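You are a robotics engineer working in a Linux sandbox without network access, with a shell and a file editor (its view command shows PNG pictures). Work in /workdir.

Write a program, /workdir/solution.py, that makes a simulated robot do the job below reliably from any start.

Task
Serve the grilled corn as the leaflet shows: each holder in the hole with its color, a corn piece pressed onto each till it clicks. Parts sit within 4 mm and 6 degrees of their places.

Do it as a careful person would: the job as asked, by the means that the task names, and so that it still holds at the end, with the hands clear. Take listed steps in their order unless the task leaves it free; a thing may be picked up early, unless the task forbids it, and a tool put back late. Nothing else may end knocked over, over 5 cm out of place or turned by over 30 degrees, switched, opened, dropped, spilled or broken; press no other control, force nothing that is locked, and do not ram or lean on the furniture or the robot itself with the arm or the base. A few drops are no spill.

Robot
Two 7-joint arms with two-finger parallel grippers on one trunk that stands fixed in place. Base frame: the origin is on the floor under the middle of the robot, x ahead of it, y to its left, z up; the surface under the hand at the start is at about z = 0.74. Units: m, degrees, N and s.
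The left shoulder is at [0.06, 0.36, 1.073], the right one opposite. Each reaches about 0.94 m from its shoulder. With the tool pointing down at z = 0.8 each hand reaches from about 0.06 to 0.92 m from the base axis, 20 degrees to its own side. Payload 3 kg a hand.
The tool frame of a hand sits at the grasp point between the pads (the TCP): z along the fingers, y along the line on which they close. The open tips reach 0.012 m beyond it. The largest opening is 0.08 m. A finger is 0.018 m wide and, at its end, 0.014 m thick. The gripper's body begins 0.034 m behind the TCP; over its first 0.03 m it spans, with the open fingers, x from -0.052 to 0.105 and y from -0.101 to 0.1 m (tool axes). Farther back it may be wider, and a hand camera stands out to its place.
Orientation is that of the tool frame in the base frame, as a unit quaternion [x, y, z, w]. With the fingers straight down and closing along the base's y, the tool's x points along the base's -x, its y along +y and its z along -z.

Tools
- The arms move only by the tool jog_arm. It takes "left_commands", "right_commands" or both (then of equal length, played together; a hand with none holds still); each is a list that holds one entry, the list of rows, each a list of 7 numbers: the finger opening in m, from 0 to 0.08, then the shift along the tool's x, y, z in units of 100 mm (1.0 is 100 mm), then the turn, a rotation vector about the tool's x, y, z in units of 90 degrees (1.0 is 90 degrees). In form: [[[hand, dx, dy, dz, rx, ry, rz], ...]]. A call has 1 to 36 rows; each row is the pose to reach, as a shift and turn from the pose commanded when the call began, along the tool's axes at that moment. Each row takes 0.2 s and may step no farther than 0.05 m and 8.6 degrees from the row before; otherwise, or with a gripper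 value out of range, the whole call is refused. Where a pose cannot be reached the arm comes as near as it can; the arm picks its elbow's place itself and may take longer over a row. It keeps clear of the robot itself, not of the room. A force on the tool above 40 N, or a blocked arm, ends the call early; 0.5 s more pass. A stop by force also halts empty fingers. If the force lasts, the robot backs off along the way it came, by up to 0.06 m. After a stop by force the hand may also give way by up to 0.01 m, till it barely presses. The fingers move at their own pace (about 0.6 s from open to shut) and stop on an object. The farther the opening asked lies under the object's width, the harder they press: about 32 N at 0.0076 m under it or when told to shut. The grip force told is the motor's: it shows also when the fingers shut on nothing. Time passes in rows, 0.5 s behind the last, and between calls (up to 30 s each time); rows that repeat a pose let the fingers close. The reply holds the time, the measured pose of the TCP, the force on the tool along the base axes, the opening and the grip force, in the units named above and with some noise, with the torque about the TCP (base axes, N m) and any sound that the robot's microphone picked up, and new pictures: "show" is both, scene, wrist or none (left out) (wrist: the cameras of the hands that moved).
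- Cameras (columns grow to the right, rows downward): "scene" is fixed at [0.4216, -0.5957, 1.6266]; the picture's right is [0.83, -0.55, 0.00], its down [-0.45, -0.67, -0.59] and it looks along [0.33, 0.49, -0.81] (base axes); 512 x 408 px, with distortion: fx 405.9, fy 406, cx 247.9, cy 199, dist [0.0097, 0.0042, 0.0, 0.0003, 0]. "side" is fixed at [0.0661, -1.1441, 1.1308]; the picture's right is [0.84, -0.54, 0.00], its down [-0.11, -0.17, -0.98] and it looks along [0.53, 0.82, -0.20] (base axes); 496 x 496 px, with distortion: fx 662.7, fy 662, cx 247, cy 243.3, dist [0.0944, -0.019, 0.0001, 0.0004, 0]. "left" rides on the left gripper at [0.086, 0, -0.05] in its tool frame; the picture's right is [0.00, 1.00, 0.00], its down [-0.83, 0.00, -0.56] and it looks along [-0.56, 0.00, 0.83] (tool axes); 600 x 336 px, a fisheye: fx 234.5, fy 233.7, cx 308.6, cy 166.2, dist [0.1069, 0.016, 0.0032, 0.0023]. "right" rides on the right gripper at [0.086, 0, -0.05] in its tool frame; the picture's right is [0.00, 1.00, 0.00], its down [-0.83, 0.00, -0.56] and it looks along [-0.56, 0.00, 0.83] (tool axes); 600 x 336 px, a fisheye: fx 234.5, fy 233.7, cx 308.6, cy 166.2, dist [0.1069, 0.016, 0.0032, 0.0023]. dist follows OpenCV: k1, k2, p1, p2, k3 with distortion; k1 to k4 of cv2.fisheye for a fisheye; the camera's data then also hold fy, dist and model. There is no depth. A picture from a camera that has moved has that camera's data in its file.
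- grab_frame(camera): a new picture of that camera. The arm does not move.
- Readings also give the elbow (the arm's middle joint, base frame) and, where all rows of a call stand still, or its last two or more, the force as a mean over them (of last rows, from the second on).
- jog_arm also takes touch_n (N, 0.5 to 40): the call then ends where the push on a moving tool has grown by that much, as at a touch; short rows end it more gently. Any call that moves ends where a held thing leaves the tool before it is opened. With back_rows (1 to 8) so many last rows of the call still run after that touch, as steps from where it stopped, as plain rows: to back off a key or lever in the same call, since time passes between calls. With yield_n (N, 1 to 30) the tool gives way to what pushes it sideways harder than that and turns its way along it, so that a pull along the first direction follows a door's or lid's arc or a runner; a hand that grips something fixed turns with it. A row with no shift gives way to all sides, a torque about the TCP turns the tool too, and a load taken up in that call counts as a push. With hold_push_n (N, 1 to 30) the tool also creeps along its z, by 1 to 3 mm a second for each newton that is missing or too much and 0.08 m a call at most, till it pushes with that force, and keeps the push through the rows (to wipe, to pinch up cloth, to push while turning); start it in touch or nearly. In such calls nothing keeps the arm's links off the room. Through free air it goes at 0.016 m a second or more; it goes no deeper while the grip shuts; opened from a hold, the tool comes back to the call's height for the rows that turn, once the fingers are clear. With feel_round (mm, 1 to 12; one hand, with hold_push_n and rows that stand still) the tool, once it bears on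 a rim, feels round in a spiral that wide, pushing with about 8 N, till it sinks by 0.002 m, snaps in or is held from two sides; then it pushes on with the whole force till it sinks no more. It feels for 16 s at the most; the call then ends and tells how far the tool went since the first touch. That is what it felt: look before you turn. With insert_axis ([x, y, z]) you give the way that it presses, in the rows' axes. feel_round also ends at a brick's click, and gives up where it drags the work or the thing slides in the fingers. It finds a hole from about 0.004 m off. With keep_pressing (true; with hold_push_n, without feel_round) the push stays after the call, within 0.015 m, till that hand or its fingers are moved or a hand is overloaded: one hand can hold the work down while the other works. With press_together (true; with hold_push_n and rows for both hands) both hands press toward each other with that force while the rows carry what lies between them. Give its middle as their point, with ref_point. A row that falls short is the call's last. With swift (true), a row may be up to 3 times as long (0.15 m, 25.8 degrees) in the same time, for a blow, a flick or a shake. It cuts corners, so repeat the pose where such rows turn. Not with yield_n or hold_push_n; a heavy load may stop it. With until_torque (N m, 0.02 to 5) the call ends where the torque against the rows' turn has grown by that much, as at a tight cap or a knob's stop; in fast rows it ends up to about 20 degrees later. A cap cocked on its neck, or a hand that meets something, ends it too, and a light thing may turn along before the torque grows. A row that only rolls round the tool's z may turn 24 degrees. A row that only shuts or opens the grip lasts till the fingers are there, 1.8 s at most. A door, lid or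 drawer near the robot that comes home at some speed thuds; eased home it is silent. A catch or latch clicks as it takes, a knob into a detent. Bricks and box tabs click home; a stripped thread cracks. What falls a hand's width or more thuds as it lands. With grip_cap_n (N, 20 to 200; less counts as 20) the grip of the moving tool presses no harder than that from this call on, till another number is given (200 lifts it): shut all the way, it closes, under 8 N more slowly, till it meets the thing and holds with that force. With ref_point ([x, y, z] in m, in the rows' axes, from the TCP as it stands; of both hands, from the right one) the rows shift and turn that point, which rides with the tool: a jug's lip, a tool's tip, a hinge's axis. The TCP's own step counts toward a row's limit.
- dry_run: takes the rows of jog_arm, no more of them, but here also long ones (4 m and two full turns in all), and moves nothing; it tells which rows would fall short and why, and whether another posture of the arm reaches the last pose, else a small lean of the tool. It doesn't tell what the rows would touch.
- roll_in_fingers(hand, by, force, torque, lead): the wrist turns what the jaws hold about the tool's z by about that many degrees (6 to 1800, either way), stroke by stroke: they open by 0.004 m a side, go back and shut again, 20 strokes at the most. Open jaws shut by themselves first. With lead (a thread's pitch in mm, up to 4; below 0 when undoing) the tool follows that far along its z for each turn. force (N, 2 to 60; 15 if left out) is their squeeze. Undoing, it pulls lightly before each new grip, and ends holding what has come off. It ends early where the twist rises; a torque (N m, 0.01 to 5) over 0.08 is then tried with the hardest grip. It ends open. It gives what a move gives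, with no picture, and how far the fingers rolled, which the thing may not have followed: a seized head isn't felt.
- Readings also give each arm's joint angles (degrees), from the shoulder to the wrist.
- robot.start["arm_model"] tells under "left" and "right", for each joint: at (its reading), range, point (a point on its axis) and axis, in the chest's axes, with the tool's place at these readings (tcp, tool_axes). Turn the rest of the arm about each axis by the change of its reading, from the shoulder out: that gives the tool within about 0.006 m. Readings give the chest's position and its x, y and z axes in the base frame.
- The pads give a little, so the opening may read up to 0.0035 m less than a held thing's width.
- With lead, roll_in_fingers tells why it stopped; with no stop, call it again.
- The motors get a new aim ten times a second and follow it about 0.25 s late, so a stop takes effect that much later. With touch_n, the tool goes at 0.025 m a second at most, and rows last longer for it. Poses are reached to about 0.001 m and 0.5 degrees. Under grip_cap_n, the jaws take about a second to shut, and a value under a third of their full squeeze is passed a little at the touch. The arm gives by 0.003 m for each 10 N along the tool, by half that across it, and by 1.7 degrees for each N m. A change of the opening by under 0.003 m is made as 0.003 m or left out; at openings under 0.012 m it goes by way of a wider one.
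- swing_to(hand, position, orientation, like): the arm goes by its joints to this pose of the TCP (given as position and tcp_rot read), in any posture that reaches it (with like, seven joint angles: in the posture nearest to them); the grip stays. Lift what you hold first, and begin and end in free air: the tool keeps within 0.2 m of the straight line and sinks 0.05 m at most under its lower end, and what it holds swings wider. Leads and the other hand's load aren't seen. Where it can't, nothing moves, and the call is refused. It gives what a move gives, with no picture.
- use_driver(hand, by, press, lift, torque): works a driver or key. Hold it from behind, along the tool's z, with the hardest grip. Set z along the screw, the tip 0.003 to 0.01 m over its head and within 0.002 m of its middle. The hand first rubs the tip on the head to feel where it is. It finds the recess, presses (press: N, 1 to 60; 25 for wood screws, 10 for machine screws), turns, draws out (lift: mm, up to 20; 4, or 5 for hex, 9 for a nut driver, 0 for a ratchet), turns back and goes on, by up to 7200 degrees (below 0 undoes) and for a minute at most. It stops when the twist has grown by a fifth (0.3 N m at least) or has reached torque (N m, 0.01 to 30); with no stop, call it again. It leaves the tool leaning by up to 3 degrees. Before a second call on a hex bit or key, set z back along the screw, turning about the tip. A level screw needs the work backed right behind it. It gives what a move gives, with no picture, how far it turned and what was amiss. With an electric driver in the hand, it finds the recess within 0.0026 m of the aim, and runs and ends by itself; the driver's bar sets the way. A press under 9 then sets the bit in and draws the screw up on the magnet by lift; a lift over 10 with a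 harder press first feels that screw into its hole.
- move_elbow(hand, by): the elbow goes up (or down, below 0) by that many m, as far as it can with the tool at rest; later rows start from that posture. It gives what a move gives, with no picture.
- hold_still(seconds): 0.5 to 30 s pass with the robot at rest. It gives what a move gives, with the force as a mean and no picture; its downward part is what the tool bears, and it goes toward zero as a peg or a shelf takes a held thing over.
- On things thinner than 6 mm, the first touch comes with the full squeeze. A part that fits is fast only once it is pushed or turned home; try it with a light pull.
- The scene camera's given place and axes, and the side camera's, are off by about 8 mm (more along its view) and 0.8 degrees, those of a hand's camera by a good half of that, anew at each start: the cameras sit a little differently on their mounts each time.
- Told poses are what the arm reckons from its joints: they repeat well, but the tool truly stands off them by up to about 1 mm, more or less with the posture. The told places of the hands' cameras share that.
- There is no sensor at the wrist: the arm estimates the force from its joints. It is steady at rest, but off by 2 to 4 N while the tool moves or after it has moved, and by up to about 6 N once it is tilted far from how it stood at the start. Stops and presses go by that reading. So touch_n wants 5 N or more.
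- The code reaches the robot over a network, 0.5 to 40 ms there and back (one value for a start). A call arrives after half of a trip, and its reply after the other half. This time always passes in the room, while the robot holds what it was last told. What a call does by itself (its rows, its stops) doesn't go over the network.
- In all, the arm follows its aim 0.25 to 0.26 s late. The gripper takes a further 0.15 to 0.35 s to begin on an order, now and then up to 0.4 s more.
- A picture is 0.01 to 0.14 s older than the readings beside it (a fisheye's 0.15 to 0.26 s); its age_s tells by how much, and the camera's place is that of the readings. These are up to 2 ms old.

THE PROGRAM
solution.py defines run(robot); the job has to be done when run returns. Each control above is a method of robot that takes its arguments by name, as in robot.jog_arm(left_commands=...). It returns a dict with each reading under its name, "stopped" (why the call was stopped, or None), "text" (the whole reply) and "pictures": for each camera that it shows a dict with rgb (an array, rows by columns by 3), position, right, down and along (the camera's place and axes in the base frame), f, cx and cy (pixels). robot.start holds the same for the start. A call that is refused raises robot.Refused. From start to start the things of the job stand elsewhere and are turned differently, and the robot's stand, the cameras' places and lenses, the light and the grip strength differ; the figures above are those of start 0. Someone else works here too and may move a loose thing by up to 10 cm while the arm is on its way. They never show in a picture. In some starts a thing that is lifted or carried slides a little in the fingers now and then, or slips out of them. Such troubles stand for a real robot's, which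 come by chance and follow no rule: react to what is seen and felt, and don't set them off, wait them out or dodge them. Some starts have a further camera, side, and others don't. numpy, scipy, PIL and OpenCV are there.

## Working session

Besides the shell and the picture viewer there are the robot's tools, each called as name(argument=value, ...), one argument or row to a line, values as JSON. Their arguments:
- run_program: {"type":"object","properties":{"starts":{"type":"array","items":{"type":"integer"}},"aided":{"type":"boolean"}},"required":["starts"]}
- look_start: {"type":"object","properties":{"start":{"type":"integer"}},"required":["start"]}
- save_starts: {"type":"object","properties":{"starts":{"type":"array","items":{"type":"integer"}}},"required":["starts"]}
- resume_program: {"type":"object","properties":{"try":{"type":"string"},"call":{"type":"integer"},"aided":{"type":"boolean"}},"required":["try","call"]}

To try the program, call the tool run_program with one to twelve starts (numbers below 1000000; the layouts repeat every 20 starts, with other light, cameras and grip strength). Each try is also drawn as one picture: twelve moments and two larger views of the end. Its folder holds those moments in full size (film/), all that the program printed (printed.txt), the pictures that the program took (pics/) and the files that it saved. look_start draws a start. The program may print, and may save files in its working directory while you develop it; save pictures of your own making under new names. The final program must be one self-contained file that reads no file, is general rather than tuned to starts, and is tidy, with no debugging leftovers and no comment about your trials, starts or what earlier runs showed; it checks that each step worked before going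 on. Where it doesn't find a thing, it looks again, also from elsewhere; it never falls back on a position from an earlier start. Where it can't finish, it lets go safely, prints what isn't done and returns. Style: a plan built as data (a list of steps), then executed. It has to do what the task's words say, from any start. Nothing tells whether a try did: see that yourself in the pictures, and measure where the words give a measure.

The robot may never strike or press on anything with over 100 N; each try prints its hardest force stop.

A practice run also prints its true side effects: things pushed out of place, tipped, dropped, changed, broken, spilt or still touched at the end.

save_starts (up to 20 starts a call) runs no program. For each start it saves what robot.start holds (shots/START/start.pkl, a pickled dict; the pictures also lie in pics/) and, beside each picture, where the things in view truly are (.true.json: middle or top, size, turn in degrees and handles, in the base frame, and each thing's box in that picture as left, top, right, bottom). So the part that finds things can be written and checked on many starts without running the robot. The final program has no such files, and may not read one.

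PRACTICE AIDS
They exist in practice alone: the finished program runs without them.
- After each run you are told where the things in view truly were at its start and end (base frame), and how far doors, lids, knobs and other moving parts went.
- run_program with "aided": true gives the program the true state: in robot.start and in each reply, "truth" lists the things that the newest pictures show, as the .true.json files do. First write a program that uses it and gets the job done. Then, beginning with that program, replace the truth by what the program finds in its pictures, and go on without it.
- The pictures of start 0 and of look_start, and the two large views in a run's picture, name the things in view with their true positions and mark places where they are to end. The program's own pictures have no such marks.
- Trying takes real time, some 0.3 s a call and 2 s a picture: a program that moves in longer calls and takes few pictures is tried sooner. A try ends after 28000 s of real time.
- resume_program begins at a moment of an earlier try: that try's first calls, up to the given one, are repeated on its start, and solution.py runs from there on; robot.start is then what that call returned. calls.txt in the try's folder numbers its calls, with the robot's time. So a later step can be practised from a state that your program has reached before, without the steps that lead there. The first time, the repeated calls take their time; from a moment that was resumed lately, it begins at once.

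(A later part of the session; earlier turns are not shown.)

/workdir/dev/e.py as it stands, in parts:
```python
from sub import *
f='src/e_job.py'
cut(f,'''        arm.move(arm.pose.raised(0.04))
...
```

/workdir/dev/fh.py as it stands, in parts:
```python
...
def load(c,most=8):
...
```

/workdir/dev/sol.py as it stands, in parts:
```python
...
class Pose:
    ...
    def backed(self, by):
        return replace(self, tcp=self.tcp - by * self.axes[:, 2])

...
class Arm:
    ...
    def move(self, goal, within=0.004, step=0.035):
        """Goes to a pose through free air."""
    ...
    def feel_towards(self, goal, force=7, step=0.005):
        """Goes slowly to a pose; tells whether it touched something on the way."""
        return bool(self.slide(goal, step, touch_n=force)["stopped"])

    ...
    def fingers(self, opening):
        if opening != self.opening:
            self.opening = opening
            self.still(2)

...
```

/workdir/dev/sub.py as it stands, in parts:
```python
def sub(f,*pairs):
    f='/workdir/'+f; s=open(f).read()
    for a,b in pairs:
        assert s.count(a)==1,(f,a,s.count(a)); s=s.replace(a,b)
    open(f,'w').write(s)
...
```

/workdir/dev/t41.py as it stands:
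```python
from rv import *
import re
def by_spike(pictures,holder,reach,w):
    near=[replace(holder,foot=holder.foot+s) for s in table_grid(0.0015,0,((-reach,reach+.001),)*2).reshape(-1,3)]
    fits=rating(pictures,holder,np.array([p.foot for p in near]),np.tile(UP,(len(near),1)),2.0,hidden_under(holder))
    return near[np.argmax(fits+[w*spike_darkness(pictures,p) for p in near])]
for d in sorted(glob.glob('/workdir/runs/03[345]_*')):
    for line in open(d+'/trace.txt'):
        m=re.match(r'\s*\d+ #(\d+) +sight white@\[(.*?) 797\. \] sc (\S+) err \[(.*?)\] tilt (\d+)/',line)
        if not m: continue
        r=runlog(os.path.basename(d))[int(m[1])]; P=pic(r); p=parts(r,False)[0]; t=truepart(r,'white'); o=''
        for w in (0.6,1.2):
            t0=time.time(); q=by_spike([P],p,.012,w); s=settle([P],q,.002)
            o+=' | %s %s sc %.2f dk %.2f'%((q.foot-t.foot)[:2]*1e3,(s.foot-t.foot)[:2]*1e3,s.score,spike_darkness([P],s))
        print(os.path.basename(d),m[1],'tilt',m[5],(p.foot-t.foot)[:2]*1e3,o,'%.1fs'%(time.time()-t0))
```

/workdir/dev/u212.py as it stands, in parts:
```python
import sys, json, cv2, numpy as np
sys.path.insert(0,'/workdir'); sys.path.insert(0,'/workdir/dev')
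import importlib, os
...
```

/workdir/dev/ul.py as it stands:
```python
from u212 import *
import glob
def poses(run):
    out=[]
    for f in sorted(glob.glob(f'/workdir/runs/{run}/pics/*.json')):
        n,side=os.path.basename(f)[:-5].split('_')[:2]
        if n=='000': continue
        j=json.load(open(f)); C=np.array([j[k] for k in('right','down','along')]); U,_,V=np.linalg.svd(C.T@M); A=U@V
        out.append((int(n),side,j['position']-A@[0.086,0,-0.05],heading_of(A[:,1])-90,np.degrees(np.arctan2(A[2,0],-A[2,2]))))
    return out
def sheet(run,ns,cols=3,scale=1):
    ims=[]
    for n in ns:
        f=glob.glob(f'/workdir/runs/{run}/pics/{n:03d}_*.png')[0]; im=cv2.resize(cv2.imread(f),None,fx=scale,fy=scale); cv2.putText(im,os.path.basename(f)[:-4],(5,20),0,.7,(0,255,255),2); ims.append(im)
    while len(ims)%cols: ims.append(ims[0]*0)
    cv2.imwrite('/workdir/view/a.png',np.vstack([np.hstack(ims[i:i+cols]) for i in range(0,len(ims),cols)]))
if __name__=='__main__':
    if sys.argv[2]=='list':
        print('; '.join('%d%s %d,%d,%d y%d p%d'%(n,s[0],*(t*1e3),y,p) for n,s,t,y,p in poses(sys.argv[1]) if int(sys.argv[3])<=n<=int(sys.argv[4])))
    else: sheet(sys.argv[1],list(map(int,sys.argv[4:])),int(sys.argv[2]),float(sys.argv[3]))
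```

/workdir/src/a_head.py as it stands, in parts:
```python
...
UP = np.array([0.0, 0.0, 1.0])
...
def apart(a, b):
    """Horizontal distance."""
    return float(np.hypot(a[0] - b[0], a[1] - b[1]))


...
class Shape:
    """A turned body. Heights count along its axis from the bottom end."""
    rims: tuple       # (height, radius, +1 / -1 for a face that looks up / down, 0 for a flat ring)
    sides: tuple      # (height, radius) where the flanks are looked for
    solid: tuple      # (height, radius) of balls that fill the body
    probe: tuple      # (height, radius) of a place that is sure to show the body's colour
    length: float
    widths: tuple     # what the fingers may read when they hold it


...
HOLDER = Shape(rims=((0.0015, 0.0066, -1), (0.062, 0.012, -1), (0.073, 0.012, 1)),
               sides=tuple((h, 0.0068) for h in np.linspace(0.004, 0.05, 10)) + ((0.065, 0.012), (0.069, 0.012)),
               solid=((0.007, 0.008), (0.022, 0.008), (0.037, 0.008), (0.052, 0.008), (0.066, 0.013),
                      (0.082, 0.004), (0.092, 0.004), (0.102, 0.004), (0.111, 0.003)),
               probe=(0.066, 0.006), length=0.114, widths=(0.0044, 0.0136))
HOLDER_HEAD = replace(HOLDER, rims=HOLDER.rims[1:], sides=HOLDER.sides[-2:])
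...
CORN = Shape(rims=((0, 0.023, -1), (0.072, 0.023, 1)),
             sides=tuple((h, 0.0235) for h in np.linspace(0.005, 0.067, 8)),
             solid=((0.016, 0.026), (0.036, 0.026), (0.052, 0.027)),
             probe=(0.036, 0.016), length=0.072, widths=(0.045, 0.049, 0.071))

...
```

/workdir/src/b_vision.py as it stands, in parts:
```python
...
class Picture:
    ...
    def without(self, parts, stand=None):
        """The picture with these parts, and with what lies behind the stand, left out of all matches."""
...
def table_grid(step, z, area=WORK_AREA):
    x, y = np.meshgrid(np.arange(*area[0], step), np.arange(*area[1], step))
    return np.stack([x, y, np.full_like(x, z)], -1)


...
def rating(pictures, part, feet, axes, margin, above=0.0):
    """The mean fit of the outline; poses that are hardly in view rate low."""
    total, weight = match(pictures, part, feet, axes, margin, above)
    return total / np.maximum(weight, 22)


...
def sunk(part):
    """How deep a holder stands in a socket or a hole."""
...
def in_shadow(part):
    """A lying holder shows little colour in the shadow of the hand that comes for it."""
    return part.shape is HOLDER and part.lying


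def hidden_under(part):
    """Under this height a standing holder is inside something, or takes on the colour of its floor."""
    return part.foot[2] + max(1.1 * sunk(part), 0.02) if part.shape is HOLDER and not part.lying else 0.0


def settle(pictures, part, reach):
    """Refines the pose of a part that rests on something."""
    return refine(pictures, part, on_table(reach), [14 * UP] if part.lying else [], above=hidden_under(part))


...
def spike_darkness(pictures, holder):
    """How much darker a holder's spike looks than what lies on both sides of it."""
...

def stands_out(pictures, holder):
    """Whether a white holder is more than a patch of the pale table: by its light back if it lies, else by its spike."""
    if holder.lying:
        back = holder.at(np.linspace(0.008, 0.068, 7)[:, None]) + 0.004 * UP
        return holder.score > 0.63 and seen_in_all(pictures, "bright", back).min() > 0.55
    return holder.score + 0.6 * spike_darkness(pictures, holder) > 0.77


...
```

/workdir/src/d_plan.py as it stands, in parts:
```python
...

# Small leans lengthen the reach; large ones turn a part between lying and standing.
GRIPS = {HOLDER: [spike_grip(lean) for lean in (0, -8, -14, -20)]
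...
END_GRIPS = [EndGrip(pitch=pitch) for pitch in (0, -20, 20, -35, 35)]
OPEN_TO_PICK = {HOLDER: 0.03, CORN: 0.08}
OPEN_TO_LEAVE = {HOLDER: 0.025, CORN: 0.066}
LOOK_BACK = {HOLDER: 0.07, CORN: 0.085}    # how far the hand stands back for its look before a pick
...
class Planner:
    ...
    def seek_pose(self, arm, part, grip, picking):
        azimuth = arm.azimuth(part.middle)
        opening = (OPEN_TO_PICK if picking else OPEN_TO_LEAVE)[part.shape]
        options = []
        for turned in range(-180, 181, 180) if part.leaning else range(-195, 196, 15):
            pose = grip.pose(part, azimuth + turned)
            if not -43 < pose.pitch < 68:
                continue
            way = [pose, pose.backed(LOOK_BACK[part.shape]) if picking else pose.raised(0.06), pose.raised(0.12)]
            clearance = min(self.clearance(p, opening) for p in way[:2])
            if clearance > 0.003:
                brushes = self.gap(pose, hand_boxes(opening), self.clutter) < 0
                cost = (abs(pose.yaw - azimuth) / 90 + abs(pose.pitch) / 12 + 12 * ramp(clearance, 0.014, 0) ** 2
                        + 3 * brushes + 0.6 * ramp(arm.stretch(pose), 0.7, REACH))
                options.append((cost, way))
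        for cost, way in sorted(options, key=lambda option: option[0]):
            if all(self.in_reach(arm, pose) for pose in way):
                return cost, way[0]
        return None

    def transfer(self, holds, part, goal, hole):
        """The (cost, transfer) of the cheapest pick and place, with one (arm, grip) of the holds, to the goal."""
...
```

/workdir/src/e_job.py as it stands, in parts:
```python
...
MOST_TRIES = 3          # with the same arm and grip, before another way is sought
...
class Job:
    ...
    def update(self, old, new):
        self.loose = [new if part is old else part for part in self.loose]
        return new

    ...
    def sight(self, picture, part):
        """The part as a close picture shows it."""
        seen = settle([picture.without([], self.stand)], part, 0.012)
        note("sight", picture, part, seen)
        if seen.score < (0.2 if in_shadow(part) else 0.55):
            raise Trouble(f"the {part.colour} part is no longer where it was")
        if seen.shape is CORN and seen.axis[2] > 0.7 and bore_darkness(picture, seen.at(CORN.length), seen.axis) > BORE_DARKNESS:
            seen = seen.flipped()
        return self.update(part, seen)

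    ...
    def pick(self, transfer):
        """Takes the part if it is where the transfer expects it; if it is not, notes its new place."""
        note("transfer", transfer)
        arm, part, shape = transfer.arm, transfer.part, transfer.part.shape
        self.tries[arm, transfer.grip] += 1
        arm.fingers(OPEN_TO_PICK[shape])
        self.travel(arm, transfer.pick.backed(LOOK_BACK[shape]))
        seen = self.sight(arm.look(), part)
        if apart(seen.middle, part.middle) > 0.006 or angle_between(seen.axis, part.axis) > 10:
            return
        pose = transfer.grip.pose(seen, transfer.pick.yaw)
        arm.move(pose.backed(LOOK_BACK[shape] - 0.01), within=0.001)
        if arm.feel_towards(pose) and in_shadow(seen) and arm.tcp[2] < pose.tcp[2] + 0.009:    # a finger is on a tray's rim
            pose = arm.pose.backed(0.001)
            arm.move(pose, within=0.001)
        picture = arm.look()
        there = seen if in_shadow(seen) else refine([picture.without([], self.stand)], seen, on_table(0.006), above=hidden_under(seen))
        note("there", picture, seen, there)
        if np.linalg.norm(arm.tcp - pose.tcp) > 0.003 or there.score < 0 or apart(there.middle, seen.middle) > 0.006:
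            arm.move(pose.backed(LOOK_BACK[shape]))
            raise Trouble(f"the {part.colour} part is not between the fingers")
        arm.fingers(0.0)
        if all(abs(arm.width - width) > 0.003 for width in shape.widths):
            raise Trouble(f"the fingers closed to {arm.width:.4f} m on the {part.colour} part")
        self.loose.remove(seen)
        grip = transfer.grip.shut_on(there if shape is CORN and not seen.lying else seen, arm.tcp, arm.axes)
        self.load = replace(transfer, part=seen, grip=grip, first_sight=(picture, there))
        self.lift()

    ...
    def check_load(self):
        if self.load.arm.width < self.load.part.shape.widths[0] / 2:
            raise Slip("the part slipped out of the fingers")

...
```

```bash
cd /workdir; cat > /tmp/e3.py <<'E'
import sys; sys.path.insert(0,'/workdir/dev')
from sub import *
sub('src/a_head.py',
('widths: tuple     # what the fingers may read when they hold it','widths: tuple     # (least, most) that the fingers may read when they hold it, and nothing else'),
('widths=(0.0044, 0.0136))','widths=((0.0025, 0.0057), (0.011, 0.0143)))'),
('widths=(0.045, 0.049, 0.071))','widths=((0.042, 0.052), (0.068, 0.074)))'))
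sub('src/b_vision.py',
('''def stands_out(''','''def settle_by_spike(pictures, holder, reach):
    """Refines the pose of a white holder that stands on the pale table, where its dark spike shows best."""
    shifts = table_grid(0.0015, 0, ((-reach, reach),) * 2).reshape(-1, 3)
    near = [replace(holder, foot=foot) for foot in holder.foot + shifts]
    fits = rating(pictures, holder, holder.foot + shifts, np.tile(UP, (len(near), 1)), 2.0, hidden_under(holder))
    fits += [0.6 * spike_darkness(pictures, each) - 8 * apart(each.foot, holder.foot) for each in near]
    best = settle(pictures, near[fits.argmax()], 0.002)
    return replace(best, score=0.6 * best.score + spike_darkness(pictures, best))


def stands_out('''))
sub('src/d_plan.py',
('''OPEN_TO_PICK = {HOLDER: 0.03, CORN: 0.08}
''',''),
('''        opening = (OPEN_TO_PICK if picking else OPEN_TO_LEAVE)[part.shape]
''','''        opening = open_to_pick(part) if picking else OPEN_TO_LEAVE[part.shape]
'''),
('''# Small leans lengthen''','''def open_to_pick(part):
    """Around a lying holder the fingers open little, so that they stay outside a rim next to it."""
    return 0.08 if part.shape is CORN else 0.022 if part.lying else 0.03


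# Small leans lengthen'''))
sub('src/e_job.py',
('arm.fingers(OPEN_TO_PICK[shape])','arm.fingers(open_to_pick(part))'),
('''        seen = settle([picture.without([], self.stand)], part, 0.012)
''','''        pale = part.colour == "white" and not part.leaning and not sunk(part)
        seen = (settle_by_spike if pale else settle)([picture.without([], self.stand)], part, 0.012)
'''),
('''        if arm.feel_towards(pose) and in_shadow(seen) and arm.tcp[2] < pose.tcp[2] + 0.009:    # a finger is on a tray's rim
            pose = arm.pose.backed(0.001)
            arm.move(pose, within=0.001)
''','''        if arm.feel_towards(pose) and in_shadow(seen):
            self.tries.update({(each, transfer.grip): MOST_TRIES for each in self.arms})
            if arm.tcp[2] < pose.tcp[2] + 0.009:    # a finger on a tray's rim is still deep enough
                pose = arm.pose.backed(0.001)
                arm.move(pose, within=0.001)
'''),
('''        if all(abs(arm.width - width) > 0.003 for width in shape.widths):
''','''        if not any(least < arm.width < most for least, most in shape.widths):
'''),
('self.load.part.shape.widths[0] / 2','0.6 * self.load.part.shape.widths[0][0]'))
E
python3 /tmp/e3.py; grep -n "widths" src/*.py | cut -c1-170; cd dev; sed -i 's/t0=time.time(); q=by_spike(\[P\],p,.012,w); s=settle(\[P\],q,.002)/t0=time.time(); q=s=settle_by_spike([P],p,.012)/; s/for w in (0.6,1.2)/for w in (0.6,)/' t41.py; python3 t41.py
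```

```text
src/a_head.py:104:    widths: tuple     # (least, most) that the fingers may read when they hold it, and nothing else
src/a_head.py:107:RING = Shape(rims=((0, 0.019, 0), (0, -0.0075, 0)), sides=(), solid=(), probe=(0, 0.013), length=0, widths=())
src/a_head.py:112:               probe=(0.066, 0.006), length=0.114, widths=((0.0025, 0.0057), (0.011, 0.0143)))
src/a_head.py:118:             probe=(0.036, 0.016), length=0.072, widths=((0.042, 0.052), (0.068, 0.074)))
src/e_job.py:353:        if not any(least < arm.width < most for least, most in shape.widths):
src/e_job.py:436:        if self.load.arm.width < 0.6 * self.load.part.shape.widths[0][0]:
033_start0 271 tilt 0 [ 0. -1.]  | [1.68 0.13] [1.68 0.13] sc 0.88 dk 0.49 0.3s
033_start3 103 tilt 85 [ 25. -18.]  | [ 27.37 -18.9 ] [ 27.37 -18.9 ] sc 0.28 dk -0.07 0.3s
033_start3 172 tilt 0 [0. 0.]  | [-1.12 -0.38] [-1.12 -0.38] sc 0.85 dk 0.42 0.3s
034_start3 368 tilt 0 [-1.  1.]  | [-1.73  0.73] [-1.73  0.73] sc 0.59 dk 0.21 0.3s
034_start5 284 tilt 0 [-1. -1.]  | [-1.39 -0.17] [-1.39 -0.17] sc 0.88 dk 0.49 0.3s
034_start7 188 tilt 0 [-1.  0.]  | [0.09 0.64] [0.09 0.64] sc 0.78 dk 0.51 0.3s
034_start7 323 tilt 0 [-0.73  1.23]  | [0.  0.8] [0.  0.8] sc 0.78 dk 0.47 0.3s
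034_start7 807 tilt 0 [0. 0.]  | [-0.45  0.62] [-0.45  0.62] sc 0.79 dk 0.42 0.3s
035_start11 805 tilt 0 [6. 2.]  | [4.23 2.02] [4.23 2.02] sc 0.71 dk 0.44 0.3s
035_start11 829 tilt 0 [-1.5   0.78]  | [4.33 1.9 ] [4.33 1.9 ] sc 0.75 dk 0.42 0.3s
035_start11 831 tilt 0 [11.32 13.53]  | [2.   3.42] [2.   3.42] sc 0.65 dk 0.43 0.3s
035_start3 109 tilt 0 [0. 1.]  | [ 2.57 -0.88] [ 2.57 -0.88] sc 0.42 dk -0.01 0.3s
035_start8 219 tilt 0 [0. 0.]  | [0.48 0.85] [0.48 0.85] sc 0.60 dk 0.35 0.3s
035_start8 247 tilt 0 [0.19 0.94]  | [0.27 0.56] [0.27 0.56] sc 0.62 dk 0.36 0.3s
035_start8 271 tilt 0 [-0.08  0.79]  | [0.34 1.39] [0.34 1.39] sc 0.63 dk 0.34 0.3s
035_start8 297 tilt 0 [0.24 0.56]  | [0.78 0.76] [0.78 0.76] sc 0.80 dk 0.45 0.3s
035_start9 517 tilt 0 [0. 1.]  | [-0.88 -0.36] [-0.88 -0.36] sc 0.77 dk 0.45 0.3s
035_start9 539 tilt 0 [0.64 0.37]  | [-0.9   0.15] [-0.9   0.15] sc 0.81 dk 0.48 0.3s
035_start9 567 tilt 0 [ 1.81 -1.24]  | [-0.9  -0.52] [-0.9  -0.52] sc 0.78 dk 0.43 0.3s
```

```bash
cd /workdir; cat > /tmp/e4.py <<'E'
import sys; sys.path.insert(0,'/workdir/dev')
from sub import *
sub('src/b_vision.py',
('score=0.6 * best.score + spike_darkness(pictures, best))','score=best.score + 0.6 * spike_darkness(pictures, best))'))
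sub('src/a_head.py',('# (least, most) that the fingers may read when they hold it, and nothing else','# (least, most) that the fingers read when they hold it and nothing else'))
E
python3 /tmp/e4.py; python3 dev/final.py; cp solution.py dev/solution_036.py
```

```text
unused in shut_on {'axes', 'part', 'tcp'}
1681 lines; longest 139
```

run_program(
  starts=[404,405,406,407,408,409,410,411,412,413,414,415],
)

```text
start 404: the program ran to its end; ended at 667 s after 388 calls; force stops 0; side effects: none; picture: runs/036_start404/film.png
truly, at the start (base frame, m): corn stand middle [0.681, -0.203, 0.763], turned 15.0 degrees; red corn holder middle [0.643, 0.272, 0.801], turned -79.0 degrees; white corn holder middle [0.784, 0.177, 0.801], turned -79.0 degrees; blue corn holder middle [0.666, 0.154, 0.801], turned -79.0 degrees; green corn holder middle [0.761, 0.295, 0.801], turned -79.0 degrees; purple corn holder middle [0.713, 0.225, 0.801], turned -79.0 degrees; grilled corn piece middle [0.784, -0.374, 0.78], turned 90.0 degrees; grilled corn piece middle [0.784, -0.506, 0.78], turned 90.0 degrees; grilled corn piece middle [0.718, -0.44, 0.78], turned 90.0 degrees; grilled corn piece middle [0.652, -0.374, 0.78], turned 90.0 degrees; grilled corn piece middle [0.522, -0.505, 0.764], turned 55.0 degrees; brown prep tray middle [0.718, -0.44, 0.745], turned -90.0 degrees; black prep tray middle [0.713, 0.225, 0.752], turned -79.0 degrees; corn leaflet middle [0.964, -0.131, 0.873], turned -90.0 degrees
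truly, at the end (base frame, m): corn stand middle [0.681, -0.203, 0.763], turned 15.0 degrees; red corn holder middle [0.559, -0.21, 0.812], turned -119.0 degrees; white corn holder middle [0.629, -0.243, 0.812], turned -111.0 degrees; blue corn holder middle [0.675, -0.179, 0.812], turned -102.0 degrees; green corn holder middle [0.745, -0.211, 0.812], turned -126.0 degrees; purple corn holder middle [0.791, -0.147, 0.812], turned -130.0 degrees; grilled corn piece middle [0.791, -0.147, 0.865], turned 108.0 degrees; grilled corn piece middle [0.629, -0.243, 0.865], turned 114.0 degrees; grilled corn piece middle [0.675, -0.179, 0.865], turned 113.0 degrees; grilled corn piece middle [0.745, -0.211, 0.865], turned 104.0 degrees; grilled corn piece middle [0.559, -0.21, 0.865], turned -106.0 degrees
The corn is served.

start 405: the program ran to its end; ended at 685 s after 386 calls; force stops 0; side effects: none; picture: runs/036_start405/film.png
truly, at the start (base frame, m): corn stand middle [0.7, 0.026, 0.763], turned 144.0 degrees; red corn holder middle [0.718, 0.414, 0.801], turned -102.0 degrees; white corn holder middle [0.811, 0.272, 0.801], turned -102.0 degrees; blue corn holder middle [0.693, 0.297, 0.801], turned -102.0 degrees; green corn holder middle [0.835, 0.39, 0.801], turned -102.0 degrees; purple corn holder middle [0.764, 0.343, 0.801], turned -102.0 degrees; grilled corn piece middle [0.823, -0.202, 0.78], turned 94.0 degrees; grilled corn piece middle [0.832, -0.333, 0.78], turned 94.0 degrees; grilled corn piece middle [0.762, -0.272, 0.78], turned 94.0 degrees; grilled corn piece middle [0.692, -0.21, 0.78], turned 94.0 degrees; grilled corn piece middle [0.719, -0.348, 0.768], turned 78.0 degrees; black prep tray middle [0.764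, 0.343, 0.752], turned -102.0 degrees; brown prep tray middle [0.762, -0.272, 0.745], turned -86.0 degrees
truly, at the end (base frame, m): corn stand middle [0.7, 0.026, 0.763], turned 144.0 degrees; red corn holder middle [0.783, -0.065, 0.812], turned -107.0 degrees; white corn holder middle [0.764, 0.01, 0.812], turned -122.0 degrees; blue corn holder middle [0.685, 0.006, 0.812], turned -126.0 degrees; green corn holder middle [0.666, 0.081, 0.812], turned -127.0 degrees; purple corn holder middle [0.589, 0.076, 0.812], turned -128.0 degrees; grilled corn piece middle [0.764, 0.01, 0.865], turned 95.0 degrees; grilled corn piece middle [0.685, 0.006, 0.865], turned 67.0 degrees; grilled corn piece middle [0.666, 0.081, 0.865], turned 109.0 degrees; grilled corn piece middle [0.783, -0.065, 0.865], turned 87.0 degrees; grilled corn piece middle [0.589, 0.076, 0.865], turned -134.0 degrees; napkin middle [0.726, -0.584, 0.757], its own corners [[0.704, -0.585, 0.74], [0.659, -0.657, 0.741], [0.753, -0.586, 0.741], [0.761, -0.46, 0.743]], 23% lying open
fetch: the corn part is no longer where it was
deliver: the part slipped out of the fingers
The corn is served.

start 406: the program ran to its end; ended at 556 s after 335 calls; force stops 0; side effects: none; picture: runs/036_start406/film.png
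truly, at the start (base frame, m): corn stand middle [0.61, -0.005, 0.763], turned 83.0 degrees; red corn holder middle [0.579, 0.347, 0.801], turned -85.0 degrees; white corn holder middle [0.709, 0.238, 0.801], turned -85.0 degrees; blue corn holder middle [0.59, 0.227, 0.801], turned -85.0 degrees; green corn holder middle [0.698, 0.358, 0.801], turned -85.0 degrees; purple corn holder middle [0.644, 0.293, 0.801], turned -85.0 degrees; grilled corn piece middle [0.702, -0.249, 0.78], turned 98.0 degrees; grilled corn piece middle [0.721, -0.379, 0.78], turned 98.0 degrees; grilled corn piece middle [0.646, -0.323, 0.78], turned 98.0 degrees; grilled corn piece middle [0.572, -0.268, 0.78], turned 98.0 degrees; grilled corn piece middle [0.613, -0.4, 0.768], turned 54.0 degrees; brown prep tray middle [0.646, -0.323, 0.745], turned -82.0 degrees; black prep tray middle [0.644, 0.293, 0.752], turned -85.0 degrees; napkin middle [0.626, -0.634, 0.757], its own corners [[0.604, -0.635, 0.74], [0.558, -0.707, 0.741], [0.653, -0.636, 0.741], [0.661, -0.51, 0.743]], 23% lying open
truly, at the end (base frame, m): corn stand middle [0.61, -0.005, 0.763], turned 83.0 degrees; red corn holder middle [0.57, -0.121, 0.812], turned -96.0 degrees; white corn holder middle [0.627, -0.068, 0.812], turned -112.0 degrees; blue corn holder middle [0.586, -0.002, 0.812], turned -90.0 degrees; green corn holder middle [0.643, 0.051, 0.812], turned -112.0 degrees; purple corn holder middle [0.601, 0.117, 0.812], turned -102.0 degrees; grilled corn piece middle [0.601, 0.117, 0.865], turned 129.0 degrees; grilled corn piece middle [0.586, -0.002, 0.865], turned 179.0 degrees; grilled corn piece middle [0.627, -0.068, 0.865], turned 106.0 degrees; grilled corn piece middle [0.643, 0.051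, 0.865], turned 78.0 degrees; grilled corn piece middle [0.57, -0.121, 0.865], turned -93.0 degrees; napkin middle [0.626, -0.634, 0.757], its own corners [[0.604, -0.635, 0.74], [0.558, -0.707, 0.741], [0.653, -0.636, 0.741], [0.661, -0.51, 0.743]], 23% lying open
The corn is served.

start 407: the program ran to its end; ended at 558 s after 329 calls; force stops 0; side effects: none; picture: runs/036_start407/film.png
truly, at the start (base frame, m): corn stand middle [0.606, -0.098, 0.763], turned -168.0 degrees; red corn holder middle [0.598, 0.306, 0.801], turned -88.0 degrees; white corn holder middle [0.722, 0.19, 0.801], turned -88.0 degrees; blue corn holder middle [0.602, 0.186, 0.801], turned -88.0 degrees; green corn holder middle [0.718, 0.31, 0.801], turned -88.0 degrees; purple corn holder middle [0.66, 0.248, 0.801], turned -88.0 degrees; grilled corn piece middle [0.737, -0.291, 0.78], turned 87.0 degrees; grilled corn piece middle [0.731, -0.423, 0.78], turned 87.0 degrees; grilled corn piece middle [0.669, -0.354, 0.78], turned 87.0 degrees; grilled corn piece middle [0.606, -0.285, 0.78], turned 87.0 degrees; grilled corn piece middle [0.575, -0.396, 0.768], turned 72.0 degrees; black prep tray middle [0.66, 0.248, 0.752], turned -88.0 degrees; brown prep tray middle [0.669, -0.354, 0.745], turned -93.0 degrees
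truly, at the end (base frame, m): corn stand middle [0.606, -0.098, 0.763], turned -168.0 degrees; red corn holder middle [0.728, -0.098, 0.812], turned -117.0 degrees; white corn holder middle [0.659, -0.061, 0.812], turned -108.0 degrees; blue corn holder middle [0.61, -0.123, 0.812], turned -111.0 degrees; green corn holder middle [0.542, -0.086, 0.812], turned -156.0 degrees; purple corn holder middle [0.493, -0.147, 0.812], turned -127.0 degrees; grilled corn piece middle [0.728, -0.098, 0.865], turned 102.0 degrees; grilled corn piece middle [0.542, -0.086, 0.865], turned 107.0 degrees; grilled corn piece middle [0.61, -0.123, 0.865], turned 110.0 degrees; grilled corn piece middle [0.659, -0.061, 0.865], turned 90.0 degrees; grilled corn piece middle [0.493, -0.147, 0.865], turned -66.0 degrees
The corn is served.

start 408: the program ran to its end; ended at 493 s after 299 calls; force stops 0; side effects: none; picture: runs/036_start408/film.png
truly, at the start (base frame, m): corn stand middle [0.622, -0.022, 0.763], turned 106.0 degrees; red corn holder middle [0.607, 0.374, 0.801], turned -94.0 degrees; white corn holder middle [0.719, 0.246, 0.801], turned -94.0 degrees; blue corn holder middle [0.599, 0.255, 0.801], turned -94.0 degrees; green corn holder middle [0.727, 0.366, 0.801], turned -94.0 degrees; purple corn holder middle [0.663, 0.31, 0.801], turned -94.0 degrees; grilled corn piece middle [0.734, -0.274, 0.78], turned 90.0 degrees; grilled corn piece middle [0.734, -0.406, 0.78], turned 90.0 degrees; grilled corn piece middle [0.668, -0.34, 0.78], turned 90.0 degrees; grilled corn piece middle [0.602, -0.274, 0.78], turned 90.0 degrees; grilled corn piece middle [0.493, -0.335, 0.764], turned -100.0 degrees; brown prep tray middle [0.668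, -0.34, 0.745], turned -90.0 degrees; black prep tray middle [0.663, 0.31, 0.752], turned -94.0 degrees; corn leaflet middle [0.908, -0.079, 0.873], turned -91.0 degrees; napkin middle [0.626, -0.634, 0.757], its own corners [[0.604, -0.635, 0.74], [0.558, -0.707, 0.741], [0.653, -0.636, 0.741], [0.661, -0.51, 0.743]], 23% lying open
truly, at the end (base frame, m): corn stand middle [0.622, -0.022, 0.763], turned 106.0 degrees; red corn holder middle [0.631, -0.144, 0.812], turned -137.0 degrees; white corn holder middle [0.662, -0.073, 0.812], turned -135.0 degrees; blue corn holder middle [0.598, -0.029, 0.812], turned -118.0 degrees; green corn holder middle [0.63, 0.042, 0.812], turned -154.0 degrees; purple corn holder middle [0.565, 0.087, 0.812], turned -119.0 degrees; grilled corn piece middle [0.565, 0.087, 0.865], turned 93.0 degrees; grilled corn piece middle [0.598, -0.029, 0.865], turned 110.0 degrees; grilled corn piece middle [0.662, -0.073, 0.865], turned 129.0 degrees; grilled corn piece middle [0.63, 0.042, 0.865], turned 116.0 degrees; grilled corn piece middle [0.631, -0.144, 0.865], turned 36.0 degrees; napkin middle [0.626, -0.634, 0.757], its own corners [[0.604, -0.635, 0.74], [0.558, -0.707, 0.741], [0.653, -0.636, 0.741], [0.661, -0.51, 0.743]], 23% lying open
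The corn is served.

start 409: the program ran to its end; ended at 529 s after 311 calls; force stops 0; side effects: none; picture: runs/036_start409/film.png
truly, at the start (base frame, m): corn stand middle [0.649, -0.123, 0.763], turned -133.0 degrees; red corn holder middle [0.654, 0.255, 0.801], turned -83.0 degrees; white corn holder middle [0.788, 0.151, 0.801], turned -83.0 degrees; blue corn holder middle [0.669, 0.136, 0.801], turned -83.0 degrees; green corn holder middle [0.773, 0.27, 0.801], turned -83.0 degrees; purple corn holder middle [0.721, 0.203, 0.801], turned -83.0 degrees; grilled corn piece middle [0.758, -0.365, 0.78], turned 91.0 degrees; grilled corn piece middle [0.759, -0.497, 0.78], turned 91.0 degrees; grilled corn piece middle [0.693, -0.432, 0.78], turned 91.0 degrees; grilled corn piece middle [0.626, -0.367, 0.78], turned 91.0 degrees; grilled corn piece middle [0.623, -0.46, 0.768], turned -60.0 degrees; black prep tray middle [0.721, 0.203, 0.752], turned -83.0 degrees; brown prep tray middle [0.693, -0.432, 0.745], turned -89.0 degrees
truly, at the end (base frame, m): corn stand middle [0.649, -0.123, 0.763], turned -133.0 degrees; red corn holder middle [0.75, -0.053, 0.812], turned -105.0 degrees; white corn holder middle [0.672, -0.062, 0.812], turned -101.0 degrees; blue corn holder middle [0.667, -0.14, 0.812], turned -102.0 degrees; green corn holder middle [0.589, -0.15, 0.812], turned -119.0 degrees; purple corn holder middle [0.585, -0.228, 0.812], turned -116.0 degrees; grilled corn piece middle [0.75, -0.053, 0.865], turned 115.0 degrees; grilled corn piece middle [0.589, -0.15, 0.865], turned 124.0 degrees; grilled corn piece middle [0.667, -0.14, 0.865], turned 133.0 degrees; grilled corn piece middle [0.672,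 -0.062, 0.865], turned 162.0 degrees; grilled corn piece middle [0.585, -0.228, 0.865], turned -95.0 degrees
The corn is served.

start 410: the program ran to its end; ended at 557 s after 326 calls; force stops 0; side effects: none; picture: runs/036_start410/film.png
truly, at the start (base frame, m): corn stand middle [0.698, 0.02, 0.763], turned 98.0 degrees; red corn holder middle [0.603, 0.43, 0.801], turned -85.0 degrees; white corn holder middle [0.734, 0.321, 0.801], turned -85.0 degrees; blue corn holder middle [0.614, 0.31, 0.801], turned -85.0 degrees; green corn holder middle [0.723, 0.44, 0.801], turned -85.0 degrees; purple corn holder middle [0.669, 0.375, 0.801], turned -85.0 degrees; grilled corn piece middle [0.735, -0.245, 0.78], turned 87.0 degrees; grilled corn piece middle [0.727, -0.377, 0.78], turned 87.0 degrees; grilled corn piece middle [0.665, -0.307, 0.78], turned 87.0 degrees; grilled corn piece middle [0.603, -0.237, 0.78], turned 87.0 degrees; grilled corn piece middle [0.482, -0.233, 0.764], turned 139.0 degrees; black prep tray middle [0.669, 0.375, 0.752], turned -85.0 degrees; brown prep tray middle [0.665, -0.307, 0.745], turned -93.0 degrees
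truly, at the end (base frame, m): corn stand middle [0.698, 0.02, 0.763], turned 98.0 degrees; red corn holder middle [0.689, -0.102, 0.812], turned -128.0 degrees; white corn holder middle [0.73, -0.036, 0.812], turned -82.0 degrees; blue corn holder middle [0.673, 0.017, 0.812], turned -139.0 degrees; green corn holder middle [0.714, 0.083, 0.812], turned -115.0 degrees; purple corn holder middle [0.657, 0.136, 0.812], turned -107.0 degrees; grilled corn piece middle [0.714, 0.083, 0.865], turned 96.0 degrees; grilled corn piece middle [0.673, 0.017, 0.865], turned 178.0 degrees; grilled corn piece middle [0.73, -0.036, 0.865], turned 122.0 degrees; grilled corn piece middle [0.657, 0.136, 0.865], turned 99.0 degrees; grilled corn piece middle [0.689, -0.102, 0.865], turned 161.0 degrees; napkin middle [0.626, -0.584, 0.757], its own corners [[0.604, -0.585, 0.74], [0.558, -0.657, 0.741], [0.653, -0.586, 0.741], [0.661, -0.46, 0.743]], 23% lying open; black prep tray middle [0.669, 0.375, 0.752], turned -85.0 degrees
fetch: the corn part is no longer where it was
The corn is served.

start 411: the program ran to its end; ended at 651 s after 381 calls; force stops 0; side effects: none; picture: runs/036_start411/film.png
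truly, at the start (base frame, m): corn stand middle [0.65, -0.009, 0.763], turned 16.0 degrees; red corn holder middle [0.646, 0.337, 0.801], turned -93.0 degrees; white corn holder middle [0.76, 0.212, 0.801], turned -93.0 degrees; blue corn holder middle [0.64, 0.217, 0.801], turned -93.0 degrees; green corn holder middle [0.765, 0.332, 0.801], turned -93.0 degrees; purple corn holder middle [0.703, 0.274, 0.801], turned -93.0 degrees; grilled corn piece middle [0.793, -0.274, 0.78], turned 88.0 degrees; grilled corn piece middle [0.79, -0.405, 0.78], turned 88.0 degrees; grilled corn piece middle [0.725, -0.338, 0.78], turned 88.0 degrees; grilled corn piece middle [0.661, -0.27, 0.78], turned 88.0 degrees; grilled corn piece middle [0.489, -0.387, 0.764], turned 95.0 degrees; brown prep tray middle [0.725, -0.338, 0.745], turned -92.0 degrees; black prep tray middle [0.703, 0.274, 0.752], turned -93.0 degrees; napkin middle [0.676, -0.634, 0.757], its own corners [[0.654, -0.635, 0.74], [0.609, -0.707, 0.741], [0.703, -0.636, 0.741], [0.711, -0.51, 0.743]], 23% lying open
truly, at the end (base frame, m): corn stand middle [0.65, -0.009, 0.763], turned 16.0 degrees; red corn holder middle [0.527, -0.018, 0.812], turned -129.0 degrees; white corn holder middle [0.599, -0.05, 0.812], turned -148.0 degrees; blue corn holder middle [0.643, 0.015, 0.812], turned -109.0 degrees; green corn holder middle [0.715, -0.016, 0.812], turned -90.0 degrees; purple corn holder middle [0.758, 0.049, 0.812], turned -108.0 degrees; grilled corn piece middle [0.758, 0.049, 0.865], turned 97.0 degrees; grilled corn piece middle [0.599, -0.05, 0.865], turned 126.0 degrees; grilled corn piece middle [0.643, 0.015, 0.865], turned 104.0 degrees; grilled corn piece middle [0.715, -0.016,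 0.865], turned 107.0 degrees; grilled corn piece middle [0.527, -0.018, 0.865], turned -84.0 degrees; napkin middle [0.676, -0.634, 0.757], its own corners [[0.654, -0.635, 0.74], [0.609, -0.707, 0.741], [0.703, -0.636, 0.741], [0.711, -0.51, 0.743]], 23% lying open
fetch: the part slipped out of the fingers
fetch: the part slipped out of the fingers
The corn is served.

start 412: the program ran to its end; ended at 510 s after 308 calls; force stops 0; side effects: none; picture: runs/036_start412/film.png
truly, at the start (base frame, m): corn stand middle [0.611, -0.024, 0.763], turned 161.0 degrees; red corn holder middle [0.621, 0.314, 0.801], turned -93.0 degrees; white corn holder middle [0.734, 0.187, 0.801], turned -93.0 degrees; blue corn holder middle [0.614, 0.194, 0.801], turned -93.0 degrees; green corn holder middle [0.741, 0.307, 0.801], turned -93.0 degrees; purple corn holder middle [0.678, 0.25, 0.801], turned -93.0 degrees; grilled corn piece middle [0.728, -0.319, 0.78], turned 89.0 degrees; grilled corn piece middle [0.725, -0.451, 0.78], turned 89.0 degrees; grilled corn piece middle [0.66, -0.383, 0.78], turned 89.0 degrees; grilled corn piece middle [0.596, -0.315, 0.78], turned 89.0 degrees; grilled corn piece middle [0.476, -0.399, 0.764], turned -173.0 degrees; black prep tray middle [0.678, 0.25, 0.752], turned -93.0 degrees; brown prep tray middle [0.66, -0.383, 0.745], turned -91.0 degrees; corn leaflet middle [0.91, -0.094, 0.873], turned -90.0 degrees
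truly, at the end (base frame, m): corn stand middle [0.611, -0.024, 0.763], turned 161.0 degrees; red corn holder middle [0.716, -0.087, 0.812], turned -123.0 degrees; white corn holder middle [0.676, -0.02, 0.812], turned -111.0 degrees; blue corn holder middle [0.603, -0.047, 0.812], turned -114.0 degrees; green corn holder middle [0.563, 0.02, 0.812], turned -123.0 degrees; purple corn holder middle [0.49, -0.008, 0.812], turned -124.0 degrees; grilled corn piece middle [0.716, -0.087, 0.865], turned 107.0 degrees; grilled corn piece middle [0.603, -0.047, 0.865], turned 82.0 degrees; grilled corn piece middle [0.563, 0.02, 0.865], turned 128.0 degrees; grilled corn piece middle [0.676, -0.02, 0.865], turned 68.0 degrees; grilled corn piece middle [0.49, -0.008, 0.865], turned 138.0 degrees
The corn is served.

start 413: the program ran to its end; ended at 506 s after 301 calls; force stops 0; side effects: none; picture: runs/036_start413/film.png
truly, at the start (base frame, m): corn stand middle [0.668, -0.016, 0.763], turned -176.0 degrees; red corn holder middle [0.651, 0.343, 0.801], turned -85.0 degrees; white corn holder middle [0.781, 0.233, 0.801], turned -85.0 degrees; blue corn holder middle [0.661, 0.223, 0.801], turned -85.0 degrees; green corn holder middle [0.771, 0.352, 0.801], turned -85.0 degrees; purple corn holder middle [0.716, 0.288, 0.801], turned -85.0 degrees; grilled corn piece middle [0.793, -0.316, 0.78], turned 90.0 degrees; grilled corn piece middle [0.793, -0.448, 0.78], turned 90.0 degrees; grilled corn piece middle [0.727, -0.382, 0.78], turned 90.0 degrees; grilled corn piece middle [0.661, -0.316, 0.78], turned 90.0 degrees; grilled corn piece middle [0.534, -0.383, 0.764], turned -9.0 degrees; brown prep tray middle [0.727,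 -0.382, 0.745], turned -90.0 degrees; black prep tray middle [0.716, 0.288, 0.752], turned -85.0 degrees
truly, at the end (base frame, m): corn stand middle [0.668, -0.016, 0.763], turned -176.0 degrees; red corn holder middle [0.789, -0.033, 0.812], turned -112.0 degrees; white corn holder middle [0.726, 0.013, 0.812], turned -104.0 degrees; blue corn holder middle [0.669, -0.04, 0.812], turned -91.0 degrees; green corn holder middle [0.606, 0.006, 0.812], turned -118.0 degrees; purple corn holder middle [0.549, -0.048, 0.812], turned -89.0 degrees; grilled corn piece middle [0.789, -0.033, 0.865], turned 96.0 degrees; grilled corn piece middle [0.606, 0.006, 0.865], turned 101.0 degrees; grilled corn piece middle [0.669, -0.04, 0.865], turned 120.0 degrees; grilled corn piece middle [0.726, 0.013, 0.865], turned 100.0 degrees; grilled corn piece middle [0.549, -0.048, 0.865], turned -103.0 degrees
The corn is served.

start 414: the program ran to its end; ended at 734 s after 422 calls; force stops 0; side effects: none; picture: runs/036_start414/film.png
truly, at the start (base frame, m): corn stand middle [0.626, -0.023, 0.763], turned -26.0 degrees; red corn holder middle [0.575, 0.363, 0.801], turned -68.0 degrees; white corn holder middle [0.731, 0.296, 0.801], turned -68.0 degrees; blue corn holder middle [0.62, 0.252, 0.801], turned -68.0 degrees; green corn holder middle [0.687, 0.408, 0.801], turned -68.0 degrees; purple corn holder middle [0.653, 0.33, 0.801], turned -68.0 degrees; grilled corn piece middle [0.738, -0.253, 0.78], turned 92.0 degrees; grilled corn piece middle [0.742, -0.384, 0.78], turned 92.0 degrees; grilled corn piece middle [0.674, -0.321, 0.78], turned 92.0 degrees; grilled corn piece middle [0.606, -0.257, 0.78], turned 92.0 degrees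; grilled corn piece middle [0.45, -0.393, 0.764], turned -108.0 degrees; brown prep tray middle [0.674, -0.321, 0.745], turned -88.0 degrees; black prep tray middle [0.653, 0.33, 0.752], turned -68.0 degrees
truly, at the end (base frame, m): corn stand middle [0.626, -0.023, 0.763], turned -26.0 degrees; red corn holder middle [0.528, 0.051, 0.812], turned -102.0 degrees; white corn holder middle [0.561, -0.02, 0.812], turned -100.0 degrees; blue corn holder middle [0.636, -0.001, 0.812], turned -90.0 degrees; green corn holder middle [0.669, -0.072, 0.812], turned -116.0 degrees; purple corn holder middle [0.744, -0.053, 0.812], turned -112.0 degrees; grilled corn piece middle [0.744, -0.053, 0.865], turned 107.0 degrees; grilled corn piece middle [0.528, 0.051, 0.865], turned 135.0 degrees; grilled corn piece middle [0.669, -0.072, 0.865], turned 65.0 degrees; grilled corn piece middle [0.636, -0.001, 0.865], turned 113.0 degrees; grilled corn piece middle [0.561, -0.02, 0.865], turned -113.0 degrees; napkin middle [0.626, -0.634, 0.757], its own corners [[0.604, -0.635, 0.74], [0.559, -0.707, 0.741], [0.653, -0.636, 0.741], [0.661, -0.51, 0.743]], 23% lying open
fetch: the part slid in the fingers and was put back
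fetch: the part slipped out of the fingers
deliver: the part slipped out of the fingers
The corn is served.

start 415: the program ran to its end; ended at 517 s after 313 calls; force stops 0; side effects: none; picture: runs/036_start415/film.png
truly, at the start (base frame, m): corn stand middle [0.657, -0.001, 0.763], turned 62.0 degrees; red corn holder middle [0.588, 0.36, 0.801], turned -82.0 degrees; white corn holder middle [0.723, 0.257, 0.801], turned -82.0 degrees; blue corn holder middle [0.604, 0.241, 0.801], turned -82.0 degrees; green corn holder middle [0.707, 0.376, 0.801], turned -82.0 degrees; purple corn holder middle [0.655, 0.308, 0.801], turned -82.0 degrees; grilled corn piece middle [0.731, -0.263, 0.78], turned 87.0 degrees; grilled corn piece middle [0.725, -0.395, 0.78], turned 87.0 degrees; grilled corn piece middle [0.662, -0.326, 0.78], turned 87.0 degrees; grilled corn piece middle [0.599, -0.256, 0.78], turned 87.0 degrees; grilled corn piece middle [0.573, -0.366, 0.768], turned -99.0 degrees; brown prep tray middle [0.662, -0.326, 0.745], turned -93.0 degrees; black prep tray middle [0.655, 0.308, 0.752], turned -82.0 degrees
truly, at the end (base frame, m): corn stand middle [0.657, -0.001, 0.763], turned 62.0 degrees; red corn holder middle [0.578, -0.094, 0.812], turned -123.0 degrees; white corn holder middle [0.65, -0.065, 0.812], turned -109.0 degrees; blue corn holder middle [0.635, 0.011, 0.812], turned -102.0 degrees; green corn holder middle [0.707, 0.04, 0.812], turned -110.0 degrees; purple corn holder middle [0.692, 0.117, 0.812], turned -99.0 degrees; grilled corn piece middle [0.692, 0.117, 0.865], turned 101.0 degrees; grilled corn piece middle [0.65, -0.065, 0.865], turned 147.0 degrees; grilled corn piece middle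 [0.635, 0.011, 0.865], turned 117.0 degrees; grilled corn piece middle [0.707, 0.04, 0.865], turned 137.0 degrees; grilled corn piece middle [0.578, -0.094, 0.865], turned 43.0 degrees; napkin middle [0.626, -0.634, 0.757], its own corners [[0.604, -0.635, 0.74], [0.558, -0.707, 0.741], [0.653, -0.636, 0.741], [0.661, -0.51, 0.743]], 23% lying open
The corn is served.
```

View /workdir/runs/036_start414/film.png

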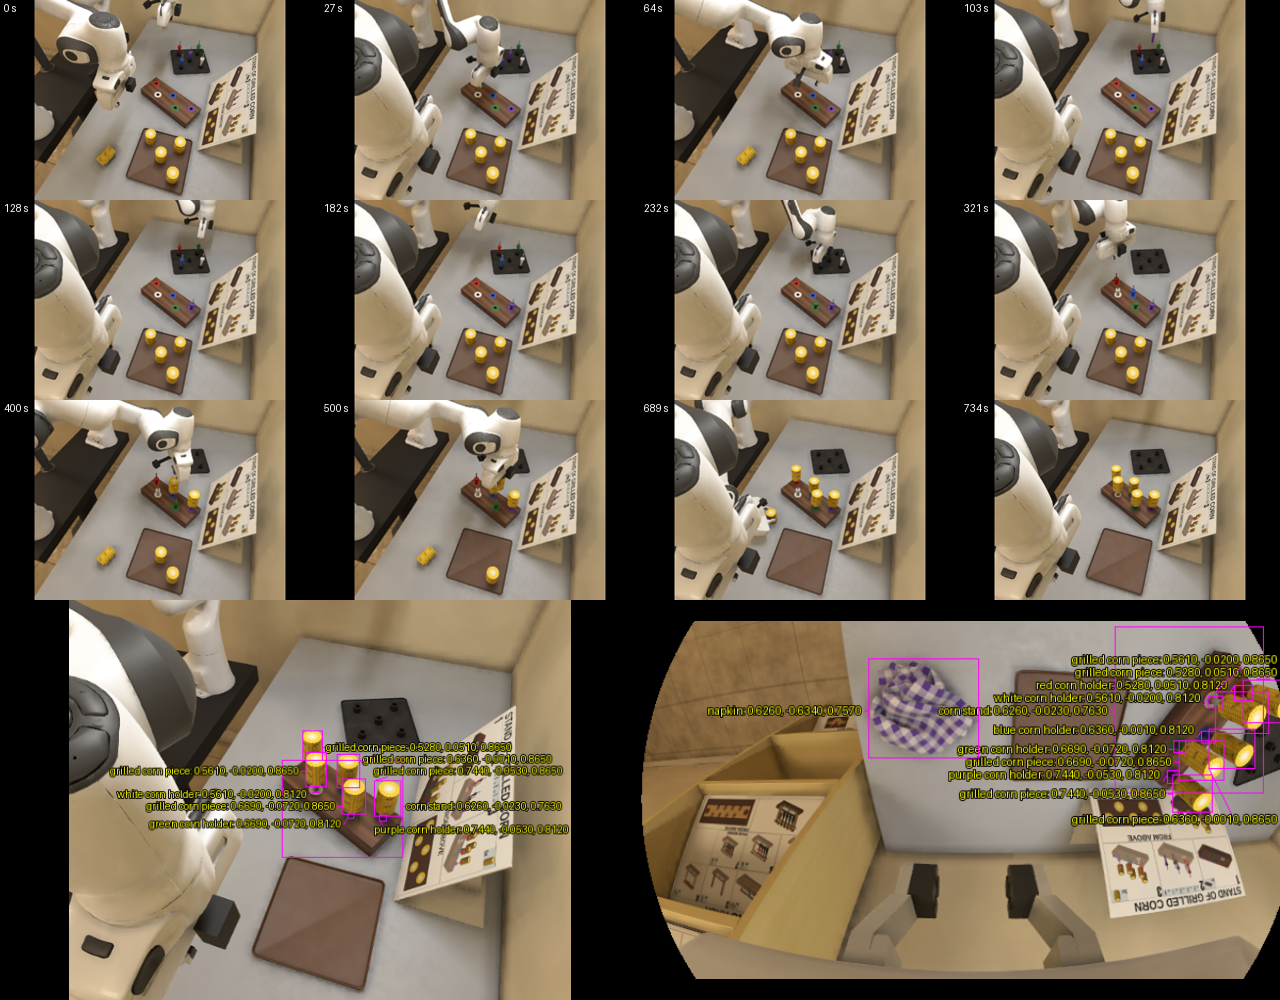

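```bash
cd /workdir/dev; python3 ul.py 036_start410 list 150 340 | cut -c1-2500; echo; python3 ul.py 036_start405 list 150 400 | cut -c1-3000
```

```text
160l 673,16,918 y-59 p0; 164l 668,373,902 y1 p0; 168l 668,374,833 y1 p0; 171l 668,374,872 y1 p0; 176l 656,135,929 y-20 p0; 187l 656,135,918 y-20 p0; 193r 723,-250,879 y24 p-8; 196r 735,-245,794 y25 p-7; 199r 735,-245,834 y24 p-7; 203r 714,84,966 y34 p-7; 212r 716,83,956 y34 p-7; 217r 603,-238,880 y-2 p0; 220r 601,-237,795 y-2 p0; 223r 602,-237,835 y-2 p0; 228r 654,135,967 y9 p0; 238r 655,135,957 y9 p0; 242r 664,-308,880 y4 p0; 245r 664,-306,795 y5 p0; 248r 663,-306,835 y5 p0; 253r 729,-36,967 y40 p0; 263r 730,-37,959 y40 p0; 267r 728,-379,879 y-1 p0; 272l 669,59,1022 y-53 p0; 275l 653,-2,1021 y25 p0; 277l 680,440,1020 y0 p0; 280l 660,139,1031 y0 p9; 282l 500,219,1031 y0 p15; 285r 680,-440,1021 y0 p0; 288r 659,-140,1031 y0 p9; 290r 499,-219,1031 y0 p14; 292r 636,-368,879 y0 p0; 295r 635,-368,795 y0 p0; 299r 635,-367,834 y0 p0; 304r 672,15,967 y-268 p0; 314r 672,15,958 y-268 p0; 317r 426,-297,871 y49 p0; 322r 535,-170,825 y49 p48; 326r 495,-219,769 y49 p48; 329r 495,-219,808 y49 p48; 333r 568,-92,841 y73 p-41

151l 666,81,929 y-24 p0; 162l 666,80,917 y-24 p0; 165l 767,344,902 y-1 p0; 168l 764,344,832 y-1 p0; 172l 765,344,873 y-1 p0; 176l 589,77,928 y-28 p0; 187l 589,76,918 y-27 p0; 193r 816,-207,878 y27 p-8; 196r 824,-202,795 y26 p-8; 199r 823,-201,834 y26 p-8; 203r 762,9,966 y27 p-8; 213r 764,10,955 y27 p-6; 217r 693,-209,880 y13 p0; 220r 655,46,1022 y-24 p0; 222r 672,-15,1020 y55 p0; 226r 680,-440,1021 y0 p0; 229r 660,-140,1031 y0 p9; 231r 500,-220,1031 y0 p14; 236l 680,439,1021 y0 p0; 239l 661,140,1031 y0 p9; 241l 500,220,1030 y0 p14; 246r 750,-190,880 y58 p0; 249r 750,-189,795 y59 p0; 252r 750,-188,835 y59 p0; 257r 783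,-65,967 y52 p0; 266r 782,-64,958 y52 p0; 271r 765,-273,880 y7 p0; 274r 762,-271,795 y6 p0; 277r 761,-271,834 y6 p0; 281r 668,81,966 y21 p0; 291r 667,81,956 y21 p0; 295r 836,-334,880 y2 p0; 301r 832,-333,795 y2 p0; 304r 833,-333,834 y2 p0; 310l 671,66,1020 y-53 p0; 313l 656,3,1020 y25 p0; 316l 579,439,1050 y0 p14; 319l 760,219,1021 y0 p0; 321l 480,21,1050 y0 p9; 324r 580,-440,1051 y0 p14; 326r 759,-219,1020 y0 p0; 328r 480,-19,1050 y0 p9; 334r 838,-349,879 y0 p0; 337r 834,-346,795 y1 p0; 340r 834,-346,835 y1 p0; 344r 688,5,967 y-29 p0; 354r 687,3,957 y-29 p0; 358r 639,-332,871 y-11 p0; 362r 722,-349,854 y-11 p0; 365r 720,-348,769 y-13 p0; 368r 720,-348,808 y-13 p0; 372r 599,-238,812 y-44 p0; 382r 659,-298,822 y-44 p48; 385r 611,-251,767 y-43 p48; 388r 611,-251,806 y-43 p48; 393r 539,-62,841 y76 p-41
```

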